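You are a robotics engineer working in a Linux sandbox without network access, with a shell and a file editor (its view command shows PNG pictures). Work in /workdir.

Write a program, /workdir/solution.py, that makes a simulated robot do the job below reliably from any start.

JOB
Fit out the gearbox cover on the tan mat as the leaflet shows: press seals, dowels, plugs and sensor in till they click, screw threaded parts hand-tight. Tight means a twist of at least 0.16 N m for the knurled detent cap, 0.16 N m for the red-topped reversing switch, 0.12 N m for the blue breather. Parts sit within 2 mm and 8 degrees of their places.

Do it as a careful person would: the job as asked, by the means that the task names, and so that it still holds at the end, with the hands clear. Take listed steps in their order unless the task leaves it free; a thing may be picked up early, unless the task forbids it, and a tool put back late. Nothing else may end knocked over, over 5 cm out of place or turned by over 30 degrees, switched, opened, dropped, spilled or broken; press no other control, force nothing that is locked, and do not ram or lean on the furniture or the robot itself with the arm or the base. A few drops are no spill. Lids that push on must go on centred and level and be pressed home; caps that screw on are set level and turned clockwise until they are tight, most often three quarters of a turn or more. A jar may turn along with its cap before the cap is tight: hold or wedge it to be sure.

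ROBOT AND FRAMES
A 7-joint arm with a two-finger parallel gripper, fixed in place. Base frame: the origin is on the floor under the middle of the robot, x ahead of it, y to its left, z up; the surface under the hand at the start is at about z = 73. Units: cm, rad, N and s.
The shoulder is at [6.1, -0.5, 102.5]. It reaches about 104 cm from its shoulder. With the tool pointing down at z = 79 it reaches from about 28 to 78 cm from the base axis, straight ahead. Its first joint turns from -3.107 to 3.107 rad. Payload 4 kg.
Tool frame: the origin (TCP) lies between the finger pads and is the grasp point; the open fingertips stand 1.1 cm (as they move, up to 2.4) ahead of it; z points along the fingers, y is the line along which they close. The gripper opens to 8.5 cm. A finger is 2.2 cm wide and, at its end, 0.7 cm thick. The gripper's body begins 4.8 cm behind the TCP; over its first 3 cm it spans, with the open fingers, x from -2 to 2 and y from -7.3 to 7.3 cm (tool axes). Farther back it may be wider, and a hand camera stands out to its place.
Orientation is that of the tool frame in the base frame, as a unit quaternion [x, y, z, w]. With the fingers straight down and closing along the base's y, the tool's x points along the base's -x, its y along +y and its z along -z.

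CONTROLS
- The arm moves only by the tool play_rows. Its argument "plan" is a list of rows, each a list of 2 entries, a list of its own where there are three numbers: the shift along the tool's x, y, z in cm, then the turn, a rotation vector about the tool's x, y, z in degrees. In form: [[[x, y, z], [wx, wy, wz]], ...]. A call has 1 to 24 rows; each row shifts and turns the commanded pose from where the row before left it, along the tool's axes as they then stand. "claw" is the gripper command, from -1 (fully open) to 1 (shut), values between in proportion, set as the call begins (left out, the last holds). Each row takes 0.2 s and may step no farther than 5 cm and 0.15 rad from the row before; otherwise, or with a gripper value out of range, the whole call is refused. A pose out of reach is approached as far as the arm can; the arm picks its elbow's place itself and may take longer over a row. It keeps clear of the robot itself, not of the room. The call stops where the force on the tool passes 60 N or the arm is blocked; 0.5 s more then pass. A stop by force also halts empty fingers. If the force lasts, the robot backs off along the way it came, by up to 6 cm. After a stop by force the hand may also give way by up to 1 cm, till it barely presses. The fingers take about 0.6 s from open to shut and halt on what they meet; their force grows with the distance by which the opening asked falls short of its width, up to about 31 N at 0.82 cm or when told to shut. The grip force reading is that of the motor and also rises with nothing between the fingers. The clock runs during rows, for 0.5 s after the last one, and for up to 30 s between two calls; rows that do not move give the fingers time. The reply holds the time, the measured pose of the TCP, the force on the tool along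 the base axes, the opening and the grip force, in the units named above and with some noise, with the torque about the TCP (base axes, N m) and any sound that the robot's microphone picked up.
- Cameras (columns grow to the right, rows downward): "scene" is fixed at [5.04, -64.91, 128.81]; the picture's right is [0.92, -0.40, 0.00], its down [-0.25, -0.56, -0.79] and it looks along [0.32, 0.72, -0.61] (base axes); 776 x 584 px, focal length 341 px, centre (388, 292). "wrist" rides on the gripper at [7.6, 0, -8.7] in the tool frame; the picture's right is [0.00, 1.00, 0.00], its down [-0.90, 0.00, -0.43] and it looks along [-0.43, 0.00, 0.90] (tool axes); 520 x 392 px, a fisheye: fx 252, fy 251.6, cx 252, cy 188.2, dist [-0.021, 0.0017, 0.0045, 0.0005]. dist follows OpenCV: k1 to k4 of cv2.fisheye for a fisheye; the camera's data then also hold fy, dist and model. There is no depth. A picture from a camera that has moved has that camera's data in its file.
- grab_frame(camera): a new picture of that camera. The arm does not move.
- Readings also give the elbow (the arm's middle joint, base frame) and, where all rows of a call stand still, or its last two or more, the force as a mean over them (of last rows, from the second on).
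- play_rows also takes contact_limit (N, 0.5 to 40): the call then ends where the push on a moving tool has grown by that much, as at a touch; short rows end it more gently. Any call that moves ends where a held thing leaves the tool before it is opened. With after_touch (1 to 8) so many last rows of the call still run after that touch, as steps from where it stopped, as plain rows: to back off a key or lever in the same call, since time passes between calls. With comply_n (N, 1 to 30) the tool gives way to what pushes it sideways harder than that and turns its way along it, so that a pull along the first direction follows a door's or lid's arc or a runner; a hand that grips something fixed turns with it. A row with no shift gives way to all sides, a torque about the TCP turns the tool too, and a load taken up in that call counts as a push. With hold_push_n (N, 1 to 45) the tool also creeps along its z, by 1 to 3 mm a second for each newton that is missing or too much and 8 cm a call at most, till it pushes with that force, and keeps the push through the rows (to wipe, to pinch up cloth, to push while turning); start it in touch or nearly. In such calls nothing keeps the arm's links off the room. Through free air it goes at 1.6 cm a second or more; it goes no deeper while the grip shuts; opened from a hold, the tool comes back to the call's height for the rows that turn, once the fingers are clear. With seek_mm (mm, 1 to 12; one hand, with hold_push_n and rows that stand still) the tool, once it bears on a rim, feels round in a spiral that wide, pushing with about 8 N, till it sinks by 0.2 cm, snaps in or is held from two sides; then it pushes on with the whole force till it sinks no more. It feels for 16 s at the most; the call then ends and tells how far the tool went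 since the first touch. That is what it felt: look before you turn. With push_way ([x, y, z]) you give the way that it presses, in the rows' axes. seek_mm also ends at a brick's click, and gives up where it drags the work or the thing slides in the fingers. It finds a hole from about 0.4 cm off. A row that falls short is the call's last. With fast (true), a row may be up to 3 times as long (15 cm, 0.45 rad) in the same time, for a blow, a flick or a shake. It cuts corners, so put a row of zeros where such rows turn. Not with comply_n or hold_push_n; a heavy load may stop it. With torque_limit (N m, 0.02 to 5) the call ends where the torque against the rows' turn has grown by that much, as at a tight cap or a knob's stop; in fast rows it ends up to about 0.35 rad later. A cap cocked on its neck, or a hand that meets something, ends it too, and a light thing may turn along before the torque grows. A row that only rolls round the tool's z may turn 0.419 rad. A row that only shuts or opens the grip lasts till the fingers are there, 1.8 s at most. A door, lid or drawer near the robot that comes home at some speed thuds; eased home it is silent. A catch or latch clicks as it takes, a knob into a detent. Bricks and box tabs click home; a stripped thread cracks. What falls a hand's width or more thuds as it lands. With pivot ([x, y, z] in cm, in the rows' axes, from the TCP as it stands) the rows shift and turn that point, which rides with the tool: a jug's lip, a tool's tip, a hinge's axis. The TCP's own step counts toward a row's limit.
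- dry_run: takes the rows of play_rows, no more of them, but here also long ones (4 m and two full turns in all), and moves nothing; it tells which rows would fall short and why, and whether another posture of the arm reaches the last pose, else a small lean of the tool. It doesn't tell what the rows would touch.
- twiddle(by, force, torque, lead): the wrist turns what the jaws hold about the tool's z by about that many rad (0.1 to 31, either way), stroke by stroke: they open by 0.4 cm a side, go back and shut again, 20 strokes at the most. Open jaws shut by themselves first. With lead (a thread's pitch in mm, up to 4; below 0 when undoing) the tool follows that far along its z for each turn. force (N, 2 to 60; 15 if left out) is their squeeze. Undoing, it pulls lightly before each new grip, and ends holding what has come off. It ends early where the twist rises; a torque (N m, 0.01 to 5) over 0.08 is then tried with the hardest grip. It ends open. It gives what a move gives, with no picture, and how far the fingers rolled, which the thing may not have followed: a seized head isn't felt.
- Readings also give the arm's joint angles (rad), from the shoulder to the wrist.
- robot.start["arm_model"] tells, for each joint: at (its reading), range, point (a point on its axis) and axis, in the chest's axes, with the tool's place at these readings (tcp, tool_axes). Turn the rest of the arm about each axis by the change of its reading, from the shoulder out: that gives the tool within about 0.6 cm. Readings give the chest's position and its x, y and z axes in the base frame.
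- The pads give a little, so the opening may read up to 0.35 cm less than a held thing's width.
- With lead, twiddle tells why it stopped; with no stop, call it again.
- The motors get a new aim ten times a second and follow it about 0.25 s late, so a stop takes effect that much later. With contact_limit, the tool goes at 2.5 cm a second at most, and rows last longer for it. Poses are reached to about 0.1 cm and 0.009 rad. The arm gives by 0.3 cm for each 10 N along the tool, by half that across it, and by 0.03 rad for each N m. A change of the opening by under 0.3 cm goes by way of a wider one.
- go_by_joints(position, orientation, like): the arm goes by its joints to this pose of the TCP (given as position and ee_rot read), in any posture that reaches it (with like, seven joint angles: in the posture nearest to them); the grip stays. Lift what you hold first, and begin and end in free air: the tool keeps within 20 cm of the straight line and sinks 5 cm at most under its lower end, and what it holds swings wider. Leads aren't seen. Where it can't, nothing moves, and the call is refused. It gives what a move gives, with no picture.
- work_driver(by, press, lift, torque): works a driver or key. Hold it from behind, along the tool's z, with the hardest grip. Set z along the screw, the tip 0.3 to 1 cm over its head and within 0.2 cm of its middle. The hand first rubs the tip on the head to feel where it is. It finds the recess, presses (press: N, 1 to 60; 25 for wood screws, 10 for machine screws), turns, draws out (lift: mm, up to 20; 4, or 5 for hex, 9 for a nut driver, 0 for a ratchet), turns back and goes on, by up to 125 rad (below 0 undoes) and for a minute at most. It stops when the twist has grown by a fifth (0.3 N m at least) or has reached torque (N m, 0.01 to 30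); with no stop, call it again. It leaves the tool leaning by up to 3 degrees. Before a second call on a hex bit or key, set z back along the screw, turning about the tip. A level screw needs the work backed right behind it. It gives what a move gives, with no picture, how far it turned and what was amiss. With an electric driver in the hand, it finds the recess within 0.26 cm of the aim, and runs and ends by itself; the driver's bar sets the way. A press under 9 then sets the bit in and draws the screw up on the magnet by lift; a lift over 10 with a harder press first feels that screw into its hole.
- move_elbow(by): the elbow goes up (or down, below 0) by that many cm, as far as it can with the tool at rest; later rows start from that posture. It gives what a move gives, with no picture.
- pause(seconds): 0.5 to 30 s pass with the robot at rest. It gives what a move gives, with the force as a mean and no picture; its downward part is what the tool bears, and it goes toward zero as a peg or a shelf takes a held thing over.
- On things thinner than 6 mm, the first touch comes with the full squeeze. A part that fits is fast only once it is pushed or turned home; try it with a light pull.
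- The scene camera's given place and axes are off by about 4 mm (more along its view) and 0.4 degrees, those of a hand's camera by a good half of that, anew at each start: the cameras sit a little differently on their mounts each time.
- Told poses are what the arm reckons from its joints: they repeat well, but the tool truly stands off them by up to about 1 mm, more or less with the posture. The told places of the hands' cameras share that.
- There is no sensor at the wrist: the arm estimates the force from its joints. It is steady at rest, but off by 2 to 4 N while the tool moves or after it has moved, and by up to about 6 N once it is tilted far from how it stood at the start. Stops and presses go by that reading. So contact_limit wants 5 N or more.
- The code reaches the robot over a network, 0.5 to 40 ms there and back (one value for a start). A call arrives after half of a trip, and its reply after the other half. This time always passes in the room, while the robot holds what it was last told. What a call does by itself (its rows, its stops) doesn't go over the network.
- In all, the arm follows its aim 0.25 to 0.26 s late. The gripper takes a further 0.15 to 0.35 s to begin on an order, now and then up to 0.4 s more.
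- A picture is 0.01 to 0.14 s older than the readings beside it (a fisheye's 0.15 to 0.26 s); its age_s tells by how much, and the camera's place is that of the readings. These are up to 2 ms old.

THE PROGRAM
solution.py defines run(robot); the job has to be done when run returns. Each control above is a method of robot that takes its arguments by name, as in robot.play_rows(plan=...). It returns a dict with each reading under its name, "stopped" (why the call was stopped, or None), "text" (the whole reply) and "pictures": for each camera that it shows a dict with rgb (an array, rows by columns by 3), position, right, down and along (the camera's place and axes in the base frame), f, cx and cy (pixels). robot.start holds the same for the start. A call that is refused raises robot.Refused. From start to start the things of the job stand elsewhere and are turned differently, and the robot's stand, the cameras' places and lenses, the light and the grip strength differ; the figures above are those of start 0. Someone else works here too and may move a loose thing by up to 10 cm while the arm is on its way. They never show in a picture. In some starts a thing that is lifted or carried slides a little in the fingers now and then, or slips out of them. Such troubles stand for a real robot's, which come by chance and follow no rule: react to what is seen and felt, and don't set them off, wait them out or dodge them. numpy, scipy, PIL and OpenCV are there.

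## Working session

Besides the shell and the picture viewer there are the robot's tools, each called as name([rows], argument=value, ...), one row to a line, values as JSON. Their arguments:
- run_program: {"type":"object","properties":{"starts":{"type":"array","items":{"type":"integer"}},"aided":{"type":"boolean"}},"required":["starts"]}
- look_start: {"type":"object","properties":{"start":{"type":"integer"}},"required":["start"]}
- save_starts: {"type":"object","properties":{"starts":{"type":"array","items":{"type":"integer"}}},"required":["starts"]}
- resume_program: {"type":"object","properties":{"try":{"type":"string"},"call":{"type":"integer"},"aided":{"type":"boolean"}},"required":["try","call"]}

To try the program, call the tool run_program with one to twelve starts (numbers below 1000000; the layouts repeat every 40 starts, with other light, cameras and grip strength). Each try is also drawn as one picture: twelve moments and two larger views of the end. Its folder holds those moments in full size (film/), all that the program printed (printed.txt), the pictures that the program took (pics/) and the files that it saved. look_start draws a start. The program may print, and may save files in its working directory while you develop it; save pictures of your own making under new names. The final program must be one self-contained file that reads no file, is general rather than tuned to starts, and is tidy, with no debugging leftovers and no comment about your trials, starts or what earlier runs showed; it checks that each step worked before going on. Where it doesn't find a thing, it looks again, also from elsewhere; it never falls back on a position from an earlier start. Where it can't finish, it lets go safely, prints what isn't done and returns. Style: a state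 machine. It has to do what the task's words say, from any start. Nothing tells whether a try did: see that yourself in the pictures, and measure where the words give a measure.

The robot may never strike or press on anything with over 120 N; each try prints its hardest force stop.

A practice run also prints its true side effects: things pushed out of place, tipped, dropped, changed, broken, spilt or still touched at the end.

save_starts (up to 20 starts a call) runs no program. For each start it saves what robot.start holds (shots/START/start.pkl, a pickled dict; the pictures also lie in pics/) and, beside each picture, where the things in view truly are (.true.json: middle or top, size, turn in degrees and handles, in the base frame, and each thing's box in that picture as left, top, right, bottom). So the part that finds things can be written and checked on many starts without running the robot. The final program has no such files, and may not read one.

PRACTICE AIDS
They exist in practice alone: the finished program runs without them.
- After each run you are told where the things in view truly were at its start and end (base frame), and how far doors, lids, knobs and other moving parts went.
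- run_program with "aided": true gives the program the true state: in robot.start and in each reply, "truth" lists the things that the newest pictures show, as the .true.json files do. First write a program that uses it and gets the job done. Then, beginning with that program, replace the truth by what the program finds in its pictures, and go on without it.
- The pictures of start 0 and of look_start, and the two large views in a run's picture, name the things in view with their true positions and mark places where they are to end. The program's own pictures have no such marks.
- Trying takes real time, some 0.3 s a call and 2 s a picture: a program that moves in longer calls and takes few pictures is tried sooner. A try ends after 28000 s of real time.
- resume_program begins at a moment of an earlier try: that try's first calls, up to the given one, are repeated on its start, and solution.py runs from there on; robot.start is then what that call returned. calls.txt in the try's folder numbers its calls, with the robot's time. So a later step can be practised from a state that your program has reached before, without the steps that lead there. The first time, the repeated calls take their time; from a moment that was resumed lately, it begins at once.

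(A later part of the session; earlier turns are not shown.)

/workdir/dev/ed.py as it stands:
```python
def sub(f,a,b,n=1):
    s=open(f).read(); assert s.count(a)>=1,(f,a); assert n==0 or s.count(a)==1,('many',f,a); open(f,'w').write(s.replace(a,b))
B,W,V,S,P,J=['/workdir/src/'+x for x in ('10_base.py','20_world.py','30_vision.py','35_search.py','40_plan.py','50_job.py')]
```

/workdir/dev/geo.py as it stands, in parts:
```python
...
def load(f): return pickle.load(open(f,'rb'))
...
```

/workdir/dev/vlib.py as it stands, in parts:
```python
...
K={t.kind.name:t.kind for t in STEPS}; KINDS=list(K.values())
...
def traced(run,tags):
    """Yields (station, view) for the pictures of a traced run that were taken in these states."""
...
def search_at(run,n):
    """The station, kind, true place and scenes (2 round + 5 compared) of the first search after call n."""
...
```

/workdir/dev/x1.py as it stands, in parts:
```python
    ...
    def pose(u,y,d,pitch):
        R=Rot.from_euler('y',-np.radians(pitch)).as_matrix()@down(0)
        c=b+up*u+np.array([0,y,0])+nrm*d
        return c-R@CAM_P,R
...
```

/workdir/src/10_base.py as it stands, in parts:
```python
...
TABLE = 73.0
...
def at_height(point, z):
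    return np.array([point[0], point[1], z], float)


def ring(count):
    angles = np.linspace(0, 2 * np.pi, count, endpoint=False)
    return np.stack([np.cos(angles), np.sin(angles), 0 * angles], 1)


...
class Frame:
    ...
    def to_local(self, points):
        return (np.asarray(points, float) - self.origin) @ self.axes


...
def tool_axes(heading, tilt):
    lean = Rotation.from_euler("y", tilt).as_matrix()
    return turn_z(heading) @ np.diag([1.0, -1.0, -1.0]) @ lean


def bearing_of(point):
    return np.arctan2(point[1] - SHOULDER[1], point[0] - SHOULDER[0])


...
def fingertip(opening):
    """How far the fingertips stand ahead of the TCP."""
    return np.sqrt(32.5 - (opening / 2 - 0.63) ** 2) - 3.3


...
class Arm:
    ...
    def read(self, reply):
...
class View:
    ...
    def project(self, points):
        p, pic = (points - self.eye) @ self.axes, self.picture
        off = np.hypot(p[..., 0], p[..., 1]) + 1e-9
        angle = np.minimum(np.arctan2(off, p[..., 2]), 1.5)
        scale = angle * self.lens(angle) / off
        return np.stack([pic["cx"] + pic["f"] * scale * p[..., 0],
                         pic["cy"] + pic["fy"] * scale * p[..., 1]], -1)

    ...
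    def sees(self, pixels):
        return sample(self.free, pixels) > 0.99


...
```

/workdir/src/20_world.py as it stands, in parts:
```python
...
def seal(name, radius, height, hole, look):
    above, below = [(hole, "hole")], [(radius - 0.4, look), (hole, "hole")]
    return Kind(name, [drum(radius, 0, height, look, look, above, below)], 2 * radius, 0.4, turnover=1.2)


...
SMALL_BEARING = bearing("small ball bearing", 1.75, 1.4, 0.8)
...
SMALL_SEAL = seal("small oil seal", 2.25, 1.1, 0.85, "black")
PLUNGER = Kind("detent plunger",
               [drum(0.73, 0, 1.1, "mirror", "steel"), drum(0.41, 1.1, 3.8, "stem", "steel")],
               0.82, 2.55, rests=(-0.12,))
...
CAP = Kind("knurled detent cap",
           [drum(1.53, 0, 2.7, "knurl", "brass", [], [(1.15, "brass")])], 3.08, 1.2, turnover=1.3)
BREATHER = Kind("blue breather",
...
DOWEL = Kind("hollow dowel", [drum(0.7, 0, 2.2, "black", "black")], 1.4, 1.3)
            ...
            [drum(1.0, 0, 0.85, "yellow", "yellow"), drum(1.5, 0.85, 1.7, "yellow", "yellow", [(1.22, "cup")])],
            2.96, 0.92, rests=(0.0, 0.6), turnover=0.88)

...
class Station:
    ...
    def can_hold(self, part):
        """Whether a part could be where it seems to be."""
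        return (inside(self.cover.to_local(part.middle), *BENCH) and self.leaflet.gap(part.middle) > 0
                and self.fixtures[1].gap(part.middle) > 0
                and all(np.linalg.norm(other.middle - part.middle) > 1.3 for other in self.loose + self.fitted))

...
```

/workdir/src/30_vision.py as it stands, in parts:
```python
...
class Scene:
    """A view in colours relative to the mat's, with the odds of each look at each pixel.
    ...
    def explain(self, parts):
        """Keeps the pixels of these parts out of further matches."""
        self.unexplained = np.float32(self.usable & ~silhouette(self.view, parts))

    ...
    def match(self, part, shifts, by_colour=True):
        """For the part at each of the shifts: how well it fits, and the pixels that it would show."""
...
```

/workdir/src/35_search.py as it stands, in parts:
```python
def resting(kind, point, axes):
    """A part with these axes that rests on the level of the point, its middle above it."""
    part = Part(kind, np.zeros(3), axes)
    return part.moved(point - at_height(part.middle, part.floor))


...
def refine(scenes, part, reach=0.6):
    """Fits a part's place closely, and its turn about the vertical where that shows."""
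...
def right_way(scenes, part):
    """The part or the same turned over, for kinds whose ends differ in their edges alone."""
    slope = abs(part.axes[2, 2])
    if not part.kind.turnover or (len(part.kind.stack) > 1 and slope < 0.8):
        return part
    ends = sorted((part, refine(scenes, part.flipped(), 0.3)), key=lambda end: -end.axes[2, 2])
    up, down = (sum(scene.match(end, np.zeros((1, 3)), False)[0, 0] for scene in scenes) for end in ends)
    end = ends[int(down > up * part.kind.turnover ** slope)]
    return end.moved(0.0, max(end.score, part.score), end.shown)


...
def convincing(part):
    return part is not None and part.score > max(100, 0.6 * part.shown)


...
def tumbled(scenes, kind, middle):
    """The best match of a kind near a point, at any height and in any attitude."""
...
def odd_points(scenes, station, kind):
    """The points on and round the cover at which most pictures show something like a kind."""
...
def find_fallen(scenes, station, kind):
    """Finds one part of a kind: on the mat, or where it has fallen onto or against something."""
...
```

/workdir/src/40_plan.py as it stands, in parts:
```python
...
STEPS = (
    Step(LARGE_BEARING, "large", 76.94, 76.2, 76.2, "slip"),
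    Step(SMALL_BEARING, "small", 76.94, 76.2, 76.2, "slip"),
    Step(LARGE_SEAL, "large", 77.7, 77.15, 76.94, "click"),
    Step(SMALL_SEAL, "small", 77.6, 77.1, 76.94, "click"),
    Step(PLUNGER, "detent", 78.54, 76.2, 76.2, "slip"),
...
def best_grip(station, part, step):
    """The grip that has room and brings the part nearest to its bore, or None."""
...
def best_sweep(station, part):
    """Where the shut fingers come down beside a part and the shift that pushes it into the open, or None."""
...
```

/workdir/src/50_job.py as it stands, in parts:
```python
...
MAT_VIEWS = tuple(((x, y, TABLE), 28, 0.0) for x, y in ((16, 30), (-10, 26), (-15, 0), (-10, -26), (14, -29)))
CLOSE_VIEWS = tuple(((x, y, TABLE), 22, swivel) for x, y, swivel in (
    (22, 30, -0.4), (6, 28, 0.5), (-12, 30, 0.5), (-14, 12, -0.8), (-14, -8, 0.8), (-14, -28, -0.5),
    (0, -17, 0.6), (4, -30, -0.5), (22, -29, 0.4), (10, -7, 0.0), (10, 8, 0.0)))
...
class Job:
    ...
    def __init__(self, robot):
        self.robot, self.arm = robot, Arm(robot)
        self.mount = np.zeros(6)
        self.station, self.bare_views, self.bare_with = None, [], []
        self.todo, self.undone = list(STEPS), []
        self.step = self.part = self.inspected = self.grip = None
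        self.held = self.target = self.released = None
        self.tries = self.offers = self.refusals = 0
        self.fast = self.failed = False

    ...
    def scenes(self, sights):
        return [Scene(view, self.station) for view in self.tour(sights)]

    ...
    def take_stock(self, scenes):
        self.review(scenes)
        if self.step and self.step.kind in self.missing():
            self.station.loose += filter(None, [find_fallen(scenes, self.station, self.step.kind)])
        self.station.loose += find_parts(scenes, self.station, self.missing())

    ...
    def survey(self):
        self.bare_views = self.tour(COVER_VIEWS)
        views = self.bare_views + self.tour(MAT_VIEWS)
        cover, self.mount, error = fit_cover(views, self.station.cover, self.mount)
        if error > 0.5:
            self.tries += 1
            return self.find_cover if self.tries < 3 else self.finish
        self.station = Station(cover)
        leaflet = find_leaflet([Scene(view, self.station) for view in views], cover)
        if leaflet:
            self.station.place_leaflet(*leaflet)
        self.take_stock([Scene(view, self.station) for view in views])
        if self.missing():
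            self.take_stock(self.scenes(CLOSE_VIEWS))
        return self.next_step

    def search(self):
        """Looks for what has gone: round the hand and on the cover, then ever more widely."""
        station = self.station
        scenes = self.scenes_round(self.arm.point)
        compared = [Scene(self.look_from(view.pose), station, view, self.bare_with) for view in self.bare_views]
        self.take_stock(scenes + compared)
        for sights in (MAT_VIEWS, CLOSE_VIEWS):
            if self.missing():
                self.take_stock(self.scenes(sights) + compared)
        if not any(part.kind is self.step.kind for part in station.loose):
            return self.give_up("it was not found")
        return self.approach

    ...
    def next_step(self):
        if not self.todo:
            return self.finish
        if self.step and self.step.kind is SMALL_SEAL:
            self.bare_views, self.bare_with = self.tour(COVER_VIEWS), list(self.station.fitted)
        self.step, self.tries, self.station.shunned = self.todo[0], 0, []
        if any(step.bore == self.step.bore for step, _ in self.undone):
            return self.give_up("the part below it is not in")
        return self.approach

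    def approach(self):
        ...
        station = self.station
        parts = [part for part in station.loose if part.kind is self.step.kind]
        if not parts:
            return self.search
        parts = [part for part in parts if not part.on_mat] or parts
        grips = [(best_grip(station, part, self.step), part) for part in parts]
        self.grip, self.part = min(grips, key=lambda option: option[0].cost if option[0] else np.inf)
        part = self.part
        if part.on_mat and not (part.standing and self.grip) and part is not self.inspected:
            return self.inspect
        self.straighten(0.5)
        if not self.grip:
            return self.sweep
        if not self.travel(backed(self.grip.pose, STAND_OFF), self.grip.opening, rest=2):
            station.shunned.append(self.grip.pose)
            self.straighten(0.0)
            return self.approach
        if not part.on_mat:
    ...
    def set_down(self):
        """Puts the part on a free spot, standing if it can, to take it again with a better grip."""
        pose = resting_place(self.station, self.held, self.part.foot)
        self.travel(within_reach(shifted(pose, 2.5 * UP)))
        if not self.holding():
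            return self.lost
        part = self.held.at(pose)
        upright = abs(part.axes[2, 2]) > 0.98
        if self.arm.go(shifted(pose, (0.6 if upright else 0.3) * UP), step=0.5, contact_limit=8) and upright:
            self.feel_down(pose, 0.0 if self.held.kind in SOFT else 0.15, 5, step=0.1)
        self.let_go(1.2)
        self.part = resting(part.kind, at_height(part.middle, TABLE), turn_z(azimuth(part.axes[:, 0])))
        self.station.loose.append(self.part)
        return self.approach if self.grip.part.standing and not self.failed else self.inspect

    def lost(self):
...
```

```bash
cd /workdir && export OMP_NUM_THREADS=1 && cat > dev/ev_phantom.py <<'E'
exec(open('/workdir/dev/vlib.py').read())
for run,n in (('018_start104',727),('018_start105',904),('018_start106',862),('018_start103',547),('018_start105',294),('018_start101',613)):
    st,k,t,sc=search_at(run,n)
    st.loose+=filter(None,[find_fallen(sc,st,k)]); out=[]
    for kk in (SMALL_BEARING,SMALL_SEAL,PLUNGER,CAP,DOWEL):
        for s in sc: s.explain(st.loose)
        fs=[tumbled(sc,kk,p) for p in odd_points(sc,st,kk)]
        out+=[f'{kk.name[-8:]} {f.score:.0f}/{f.shown:.0f}{"!" if convincing(f) else ""}@{st.cover.to_local(f.middle).round(0)}' for f in fs if f and st.can_hold(f) and f.score>0]
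    print(run[-3:],n,'; '.join(out),flush=True)
E
(timeout 560 python dev/ev_phantom.py > /tmp/ph.txt 2>&1 &) ; cat dev/ev_survey.py | head -20; timeout 540 python dev/ev_survey.py 2>&1 | tail -8 | cut -c1-220; cat /tmp/ph.txt
```

```text
exec(open('/workdir/dev/vlib.py').read())
cv2.setNumThreads(1)
from multiprocessing import Pool
def one(r):
    st,SS=load_scenes(r); out=[]
    T={}
    for S in SS:
        for t in S.view.truth:
            if t['name'] in K: T[t['name'],tuple(np.round(t['centre'],0))]=t
    t0=time.time(); F=find_parts(SS[1:9],st,[t.kind for t in STEPS]); dt=time.time()-t0
    out.append(f'{r[-12:]} found {len(F)} truth {len(T)} {dt:.0f}s minq {min((round(p.score/max(p.shown,1),2),p.kind.name) for p in F)} mins {min((int(p.score),p.kind.name) for p in F)}')
    for p in F:
        c=[t for t in T.values() if t['name']==p.kind.name]
        t=min(c,key=lambda t:np.linalg.norm(p.middle-t['centre'])) if c else None
        if t is None: out.append('   no truth '+p.kind.name); continue
        tp=true_part(t); e=np.linalg.norm((p.middle-(tp.middle if tp else t['centre']))[:2])
        if e>0.3 or not p.standing or tp is None: out.append(f'   {p.kind.name} err {e:.2f} axis {p.axes[:,2].round(2)} true tilt {t["tilt"]} yaw {t["yaw"]} score {p.score:.0f}/{p.shown:.0f} at {st.cover.to_local(p.middle).round(1)}')
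    return '\n'.join(out)
with Pool(2) as P:
    for o in P.imap(one,[r for r in RUNS if len(sys.argv)<2 or r.split('start')[1] in sys.argv[1:]]): print(o,flush=True)
/009_start28 found 15 truth 15 17s minq (1.22, 'large ball bearing') mins (540, 'detent plunger')
   small oil seal err 0.06 axis [-0. -0. -1.] true tilt 0 yaw -171.0 score 5492/2501 at [-12.6 -28.9  73.6]
   blue breather err 0.13 axis [-0.66  0.66  0.34] true tilt 70 yaw -108.0 score 2460/1082 at [  1.  -17.3  74.1]
s/009_start7 found 15 truth 15 15s minq (1.49, 'black speed sensor') mins (625, 'detent plunger')
   large oil seal err 0.10 axis [-0. -0. -1.] true tilt 0 yaw 90.0 score 10151/5175 at [ 0.3 30.8 73.6]
s/009_start8 found 15 truth 15 19s minq (1.65, 'small ball bearing') mins (1102, 'hollow dowel')
   small oil seal err 0.11 axis [-0. -0. -1.] true tilt 0 yaw 105.0 score 9401/4447 at [-12.1 -13.4  73.6]
s/009_start9 found 15 truth 15 18s minq (1.64, 'green detent spring') mins (822, 'detent plunger')
104 727 
105 904 
106 862  plunger 222/311!@[ 3.  1. 80.]
103 547  bearing 95/251@[-6. 18. 78.];  bearing 13/-2@[10.  4. 79.];  plunger 280/181!@[-7. 18. 77.];  plunger 7/-1@[10.  4. 78.]
105 294  plunger 436/385!@[-12.   9.  75.];  plunger 238/240!@[-14.  -3.  75.]
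101 613  bearing 776/652!@[  2. -10.  78.];  plunger 2366/1330!@[  4. -10.  77.]
```

```bash
cd /workdir && export OMP_NUM_THREADS=1 && cat > /tmp/b.py <<'E'
exec(open('/workdir/dev/vlib.py').read())
cv2.setNumThreads(1)
import collections
R=collections.defaultdict(list)
for run in sorted(glob.glob('/workdir/runs/01[78]_*'))[int(sys.argv[1])::2]:
    cnt=collections.Counter()
    for st,v in traced(run,('inspect','search','approach','survey')):
        s=None
        for t in v.truth:
            k=K.get(t['name'])
            if not k or not k.turnover or t['centre'][2]>75 or 3<t['tilt']<177: continue
            c=np.array(t['centre']); d=np.linalg.norm(c-v.eye); key=(k.name[:9],'inv' if t['tilt']>90 else 'up','near' if d<25 else 'far')
            if d>33 or cnt[key]>=2 or not v.sees(v.project(c+3*ring(8))).all() or (v.eye-c)[2]<0.75*d: continue
            cnt[key]+=1; s=s or Scene(v,st); r=[]
            for ax in (np.eye(3),np.diag([1.,-1,-1])):
                p=refine([s],resting(k,at_height(c,TABLE),ax)); r.append(s.match(p,np.zeros((1,3)),False)[0,0])
            R[key].append(r[1]/r[0])
pickle.dump(dict(R),open(f'/tmp/r{sys.argv[1]}.pkl','wb'))
E
python /tmp/b.py 0 & python /tmp/b.py 1; wait; python - <<'E'
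import pickle,numpy as np
a,b=[pickle.load(open(f'/tmp/r{i}.pkl','rb')) for i in (0,1)]
for k in sorted(set(a)|set(b)):
    v=a.get(k,[])+b.get(k,[]); print(k,len(v),np.percentile(v,[0,10,50,90,100]).round(2))
E
```

```text
('knurled d', 'inv', 'far') 2 [1.69 1.7  1.71 1.72 1.72]
('knurled d', 'inv', 'near') 2 [1.6  1.61 1.64 1.68 1.69]
('knurled d', 'up', 'far') 32 [1.1  1.12 1.19 1.26 1.46]
('knurled d', 'up', 'near') 35 [0.9  0.99 1.06 1.21 1.38]
('large oil', 'inv', 'far') 1 [1.47 1.47 1.47 1.47 1.47]
('large oil', 'inv', 'near') 2 [1.48 1.48 1.49 1.49 1.49]
('large oil', 'up', 'far') 28 [1.07 1.11 1.14 1.18 1.23]
('large oil', 'up', 'near') 33 [1.01 1.02 1.04 1.07 1.1 ]
('small oil', 'up', 'far') 27 [1.1  1.11 1.13 1.18 1.21]
('small oil', 'up', 'near') 29 [1.01 1.02 1.04 1.06 1.1 ]
('yellow po', 'inv', 'far') 3 [0.92 0.92 0.96 0.98 0.99]
('yellow po', 'inv', 'near') 4 [0.89 0.96 1.17 1.21 1.21]
('yellow po', 'up', 'far') 40 [0.64 0.66 0.71 0.83 0.92]
('yellow po', 'up', 'near') 40 [0.59 0.64 0.72 0.78 0.81]
```

```bash
cd /workdir && export OMP_NUM_THREADS=1 && cat > /tmp/e.py <<'E'
exec(open('/workdir/dev/ed.py').read())
sub(W,'turnover=1.2)','turnover=1.17)'); sub(W,'turnover=1.3)','turnover=1.45)'); sub(W,'turnover=0.88)','turnover=0.85)')
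sub(S,'''    up, down = (sum(scene.match(end, np.zeros((1, 3)), False)[0, 0] for scene in scenes) for end in ends)
''','''    close = [scene for scene in scenes if np.linalg.norm(scene.view.eye - part.middle) < 25]
    up, down = (sum(scene.match(end, np.zeros((1, 3)), False)[0, 0] for scene in close) for end in ends)
''')
sub(S,'''    """The part or the same turned over, for kinds whose ends differ in their edges alone."""''',
 '''    """The part or the same turned over, where its ends differ in edges that only close pictures show."""''')
sub(S,'''    return part is not None and part.score > max(100, 0.6 * part.shown)
''','''    if part is None:
        return False
    return part.score > (max(100, 0.6 * part.shown) if part.on_mat else max(500, 0.8 * part.shown))
''')
sub(J,'''        self.take_stock(scenes + compared)
        for sights in (MAT_VIEWS, CLOSE_VIEWS):''','''        self.searches += 1
        self.take_stock(scenes + compared + (self.scenes(MAT_VIEWS) if self.searches % 3 == 0 else []))
        for sights in (MAT_VIEWS, CLOSE_VIEWS):''')
sub(J,'''        self.step, self.tries, self.station.shunned = self.todo[0], 0, []
''','''        self.step, self.station.shunned = self.todo[0], []
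        self.tries = self.searches = 0
''')
sub(J,'''self.tries = self.offers = self.refusals = 0''','''self.tries = self.searches = self.offers = self.refusals = 0''')
sub(J,'''        if part.on_mat and not (part.standing and self.grip) and part is not self.inspected:
''','''        doubtful = not part.standing or not self.grip or (part.kind.turnover and part not in self.trusted)
        if part.on_mat and doubtful and part is not self.inspected:
''')
sub(J,'''        self.step = self.part = self.inspected = self.grip = None
''','''        self.step = self.part = self.inspected = self.grip = None
        self.trusted = []
''')
sub(J,'''            self.take_stock(self.scenes(CLOSE_VIEWS))
        return self.next_step''','''            self.take_stock(self.scenes(CLOSE_VIEWS))
        self.trusted = list(self.station.loose)
        return self.next_step''')
sub(J,'''        return self.approach if self.grip.part.standing and not self.failed else self.inspect
''','''        if not self.grip.part.standing or self.failed:
            return self.inspect
        self.trusted.append(self.part)
        return self.approach
''')
E
python /tmp/e.py
python - <<'E'
exec(open('/workdir/dev/vlib.py').read())
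# grips for the cases that had none
for run,n in (('018_start103',547),('018_start98',127),('018_start93',542),('018_start101',88),('018_start98',627),('018_start93',726),('018_start101',206),('018_start93',105),('018_start93',235)):
    st,k,t,sc=search_at(run,n); f=find_fallen(sc,st,k); st.loose.append(f); step=[s for s in STEPS if s.kind is k][-1]
    t0=time.time(); g=best_grip(st,f,step); t1=time.time(); sw=best_sweep(st,f); t2=time.time()
    print(run[-3:],k.name,f.axes[:,2].round(2),'grip',g and (round(g.cost,1),np.degrees([g.pose.heading-bearing_of(g.pose.point),g.pose.tilt]).round(),round(g.width,2),round(g.opening,1),(g.pose.point+tool_axes(*g.pose[1:])[:,2]*fingertip(g.width)-f.middle).round(1)),f'{t1-t0:.1f}s sweep',sw and (sw[1]@st.cover.axes).round(1),f'{t2-t1:.1f}s')
E
```

```text
103 hollow dowel [ 0.98 -0.17  0.  ] grip None 2.2s sweep None 2.5s
t98 small oil seal [-0.67  0.61 -0.42] grip (np.float64(8.5), array([125.,   0.]), np.float64(4.5), np.float64(6.0), array([ 0.6, -0.5, -1. ])) 1.0s sweep [-10.6  -0.    0. ] 0.5s
t93 hollow dowel [-0.98  0.19  0.09] grip (np.float64(8.7), array([46., 15.]), 2.2, np.float64(3.7), array([ 0.1,  0.4, -0.2])) 2.0s sweep [-4.1  9.8  0. ] 0.2s
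101 large oil seal [ 0.  0. -1.] grip (np.float64(8.2), array([ 0., 60.]), 5.7, 7.2, array([0.2, 0.2, 0.5])) 0.8s sweep [-2.5  6.1  0. ] 0.3sTraceback (most recent call last):
  File "<stdin>", line 5, in <module>
  File "<string>", line 1287, in best_grip
AttributeError: 'NoneType' object has no attribute 'standing'
```

```bash
cd /workdir && export OMP_NUM_THREADS=1 && python - <<'E'
import pickle,numpy as np
s=pickle.load(open('shots/0/start.pkl','rb')); m=s['arm_model']
J=m['joints'] if isinstance(m,dict) and 'joints' in m else m
print(str(m)[:1100])
E
grep -h "^[a-z_]* .*sw .* tilt -[2-4][0-9] j" runs/018_*/log.txt | sed 's/.* sw/sw/' | sort -u | shuf -n 12 --random-source=solution.py
```

```text
{'at': [0.1871, 0.52168, -0.4934, 1.40028, 0.24801, 1.28177, 2.44695], 'range': [[-3.05433, 3.05433], [-2.19911, 2.19911], [-3.05433, 3.05433], [0.03491, 2.53073], [-3.05433, 3.05433], [-2.04204, 2.04204], [-3.05433, 3.05433]], 'point': [[6.0, 0.0, -12.84], [6.1, -0.53, 0.0], [16.52, 0.79, 18.24], [26.46, 3.25, 36.63], [41.43, 16.55, 30.84], [49.21, 23.07, 27.81], [49.19, 23.1, 11.07]], 'axis': [[0.0, 0.0, 1.0], [-0.186, 0.9826, 0.0], [-0.4896, -0.0927, -0.867], [-0.5673, 0.789, 0.236], [-0.7357, -0.6143, 0.2853], [-0.6407, 0.7678, 0.0008], [0.0006, -0.0005, 1.0]], 'slides': [False, False, False, False, False, False, False], 'tcp': [49.18, 23.1, -3.14], 'tool_axes': [[-1.0, -0.0008, 0.0006], [-0.0008, 1.0, 0.0005], [-0.0006, 0.0005, -1.0]]}
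sw 14 tilt -25 j [1.1, 1.0, 0.2, 1.1, -0.1, 1.4, 0.3]
sw -97 tilt -30 j [0.7, 0.9, 0.0, 1.5, -0.7, 1.0, -0.9]
sw -14 tilt -40 j [-0.0, 1.3, 0.6, 0.6, -0.5, 2.0, 0.0]
sw -87 tilt -25 j [0.6, 0.8, -0.1, 1.7, -0.5, 0.8, -0.9]
sw 27 tilt -25 j [0.3, 1.2, -0.1, 0.6, 0.2, 1.8, 0.4]
sw -14 tilt -27 j [0.1, 1.2, 0.5, 0.7, -0.5, 1.8, -0.0]
sw -14 tilt -26 j [-0.3, 1.3, -0.8, 0.7, -2.6, -1.8, 2.7]
sw -0 tilt -30 j [1.0, 1.2, 0.1, 0.8, -0.1, 1.7, 0.0]
sw 158 tilt -35 j [0.8, 0.6, -0.5, 2.4, 2.1, 0.7, 0.5]
sw 47 tilt -25 j [0.3, 1.2, 0.0, 0.7, 0.3, 1.6, 0.7]
sw -89 tilt -30 j [0.2, 0.6, 0.1, 2.0, -0.7, 0.8, -0.5]
sw 87 tilt -35 j [0.4, 1.3, -0.1, 0.7, 0.7, 1.4, 1.1]
```

```bash
cd /workdir && ls && wc -l src/*.py
```

```text
build.sh
dev
log.txt
pics
runs
shots
solution.py
src
start0
summ.py
  396 src/10_base.py
  286 src/20_world.py
  248 src/30_vision.py
  177 src/35_search.py
  267 src/40_plan.py
  457 src/50_job.py
 1831 total
```

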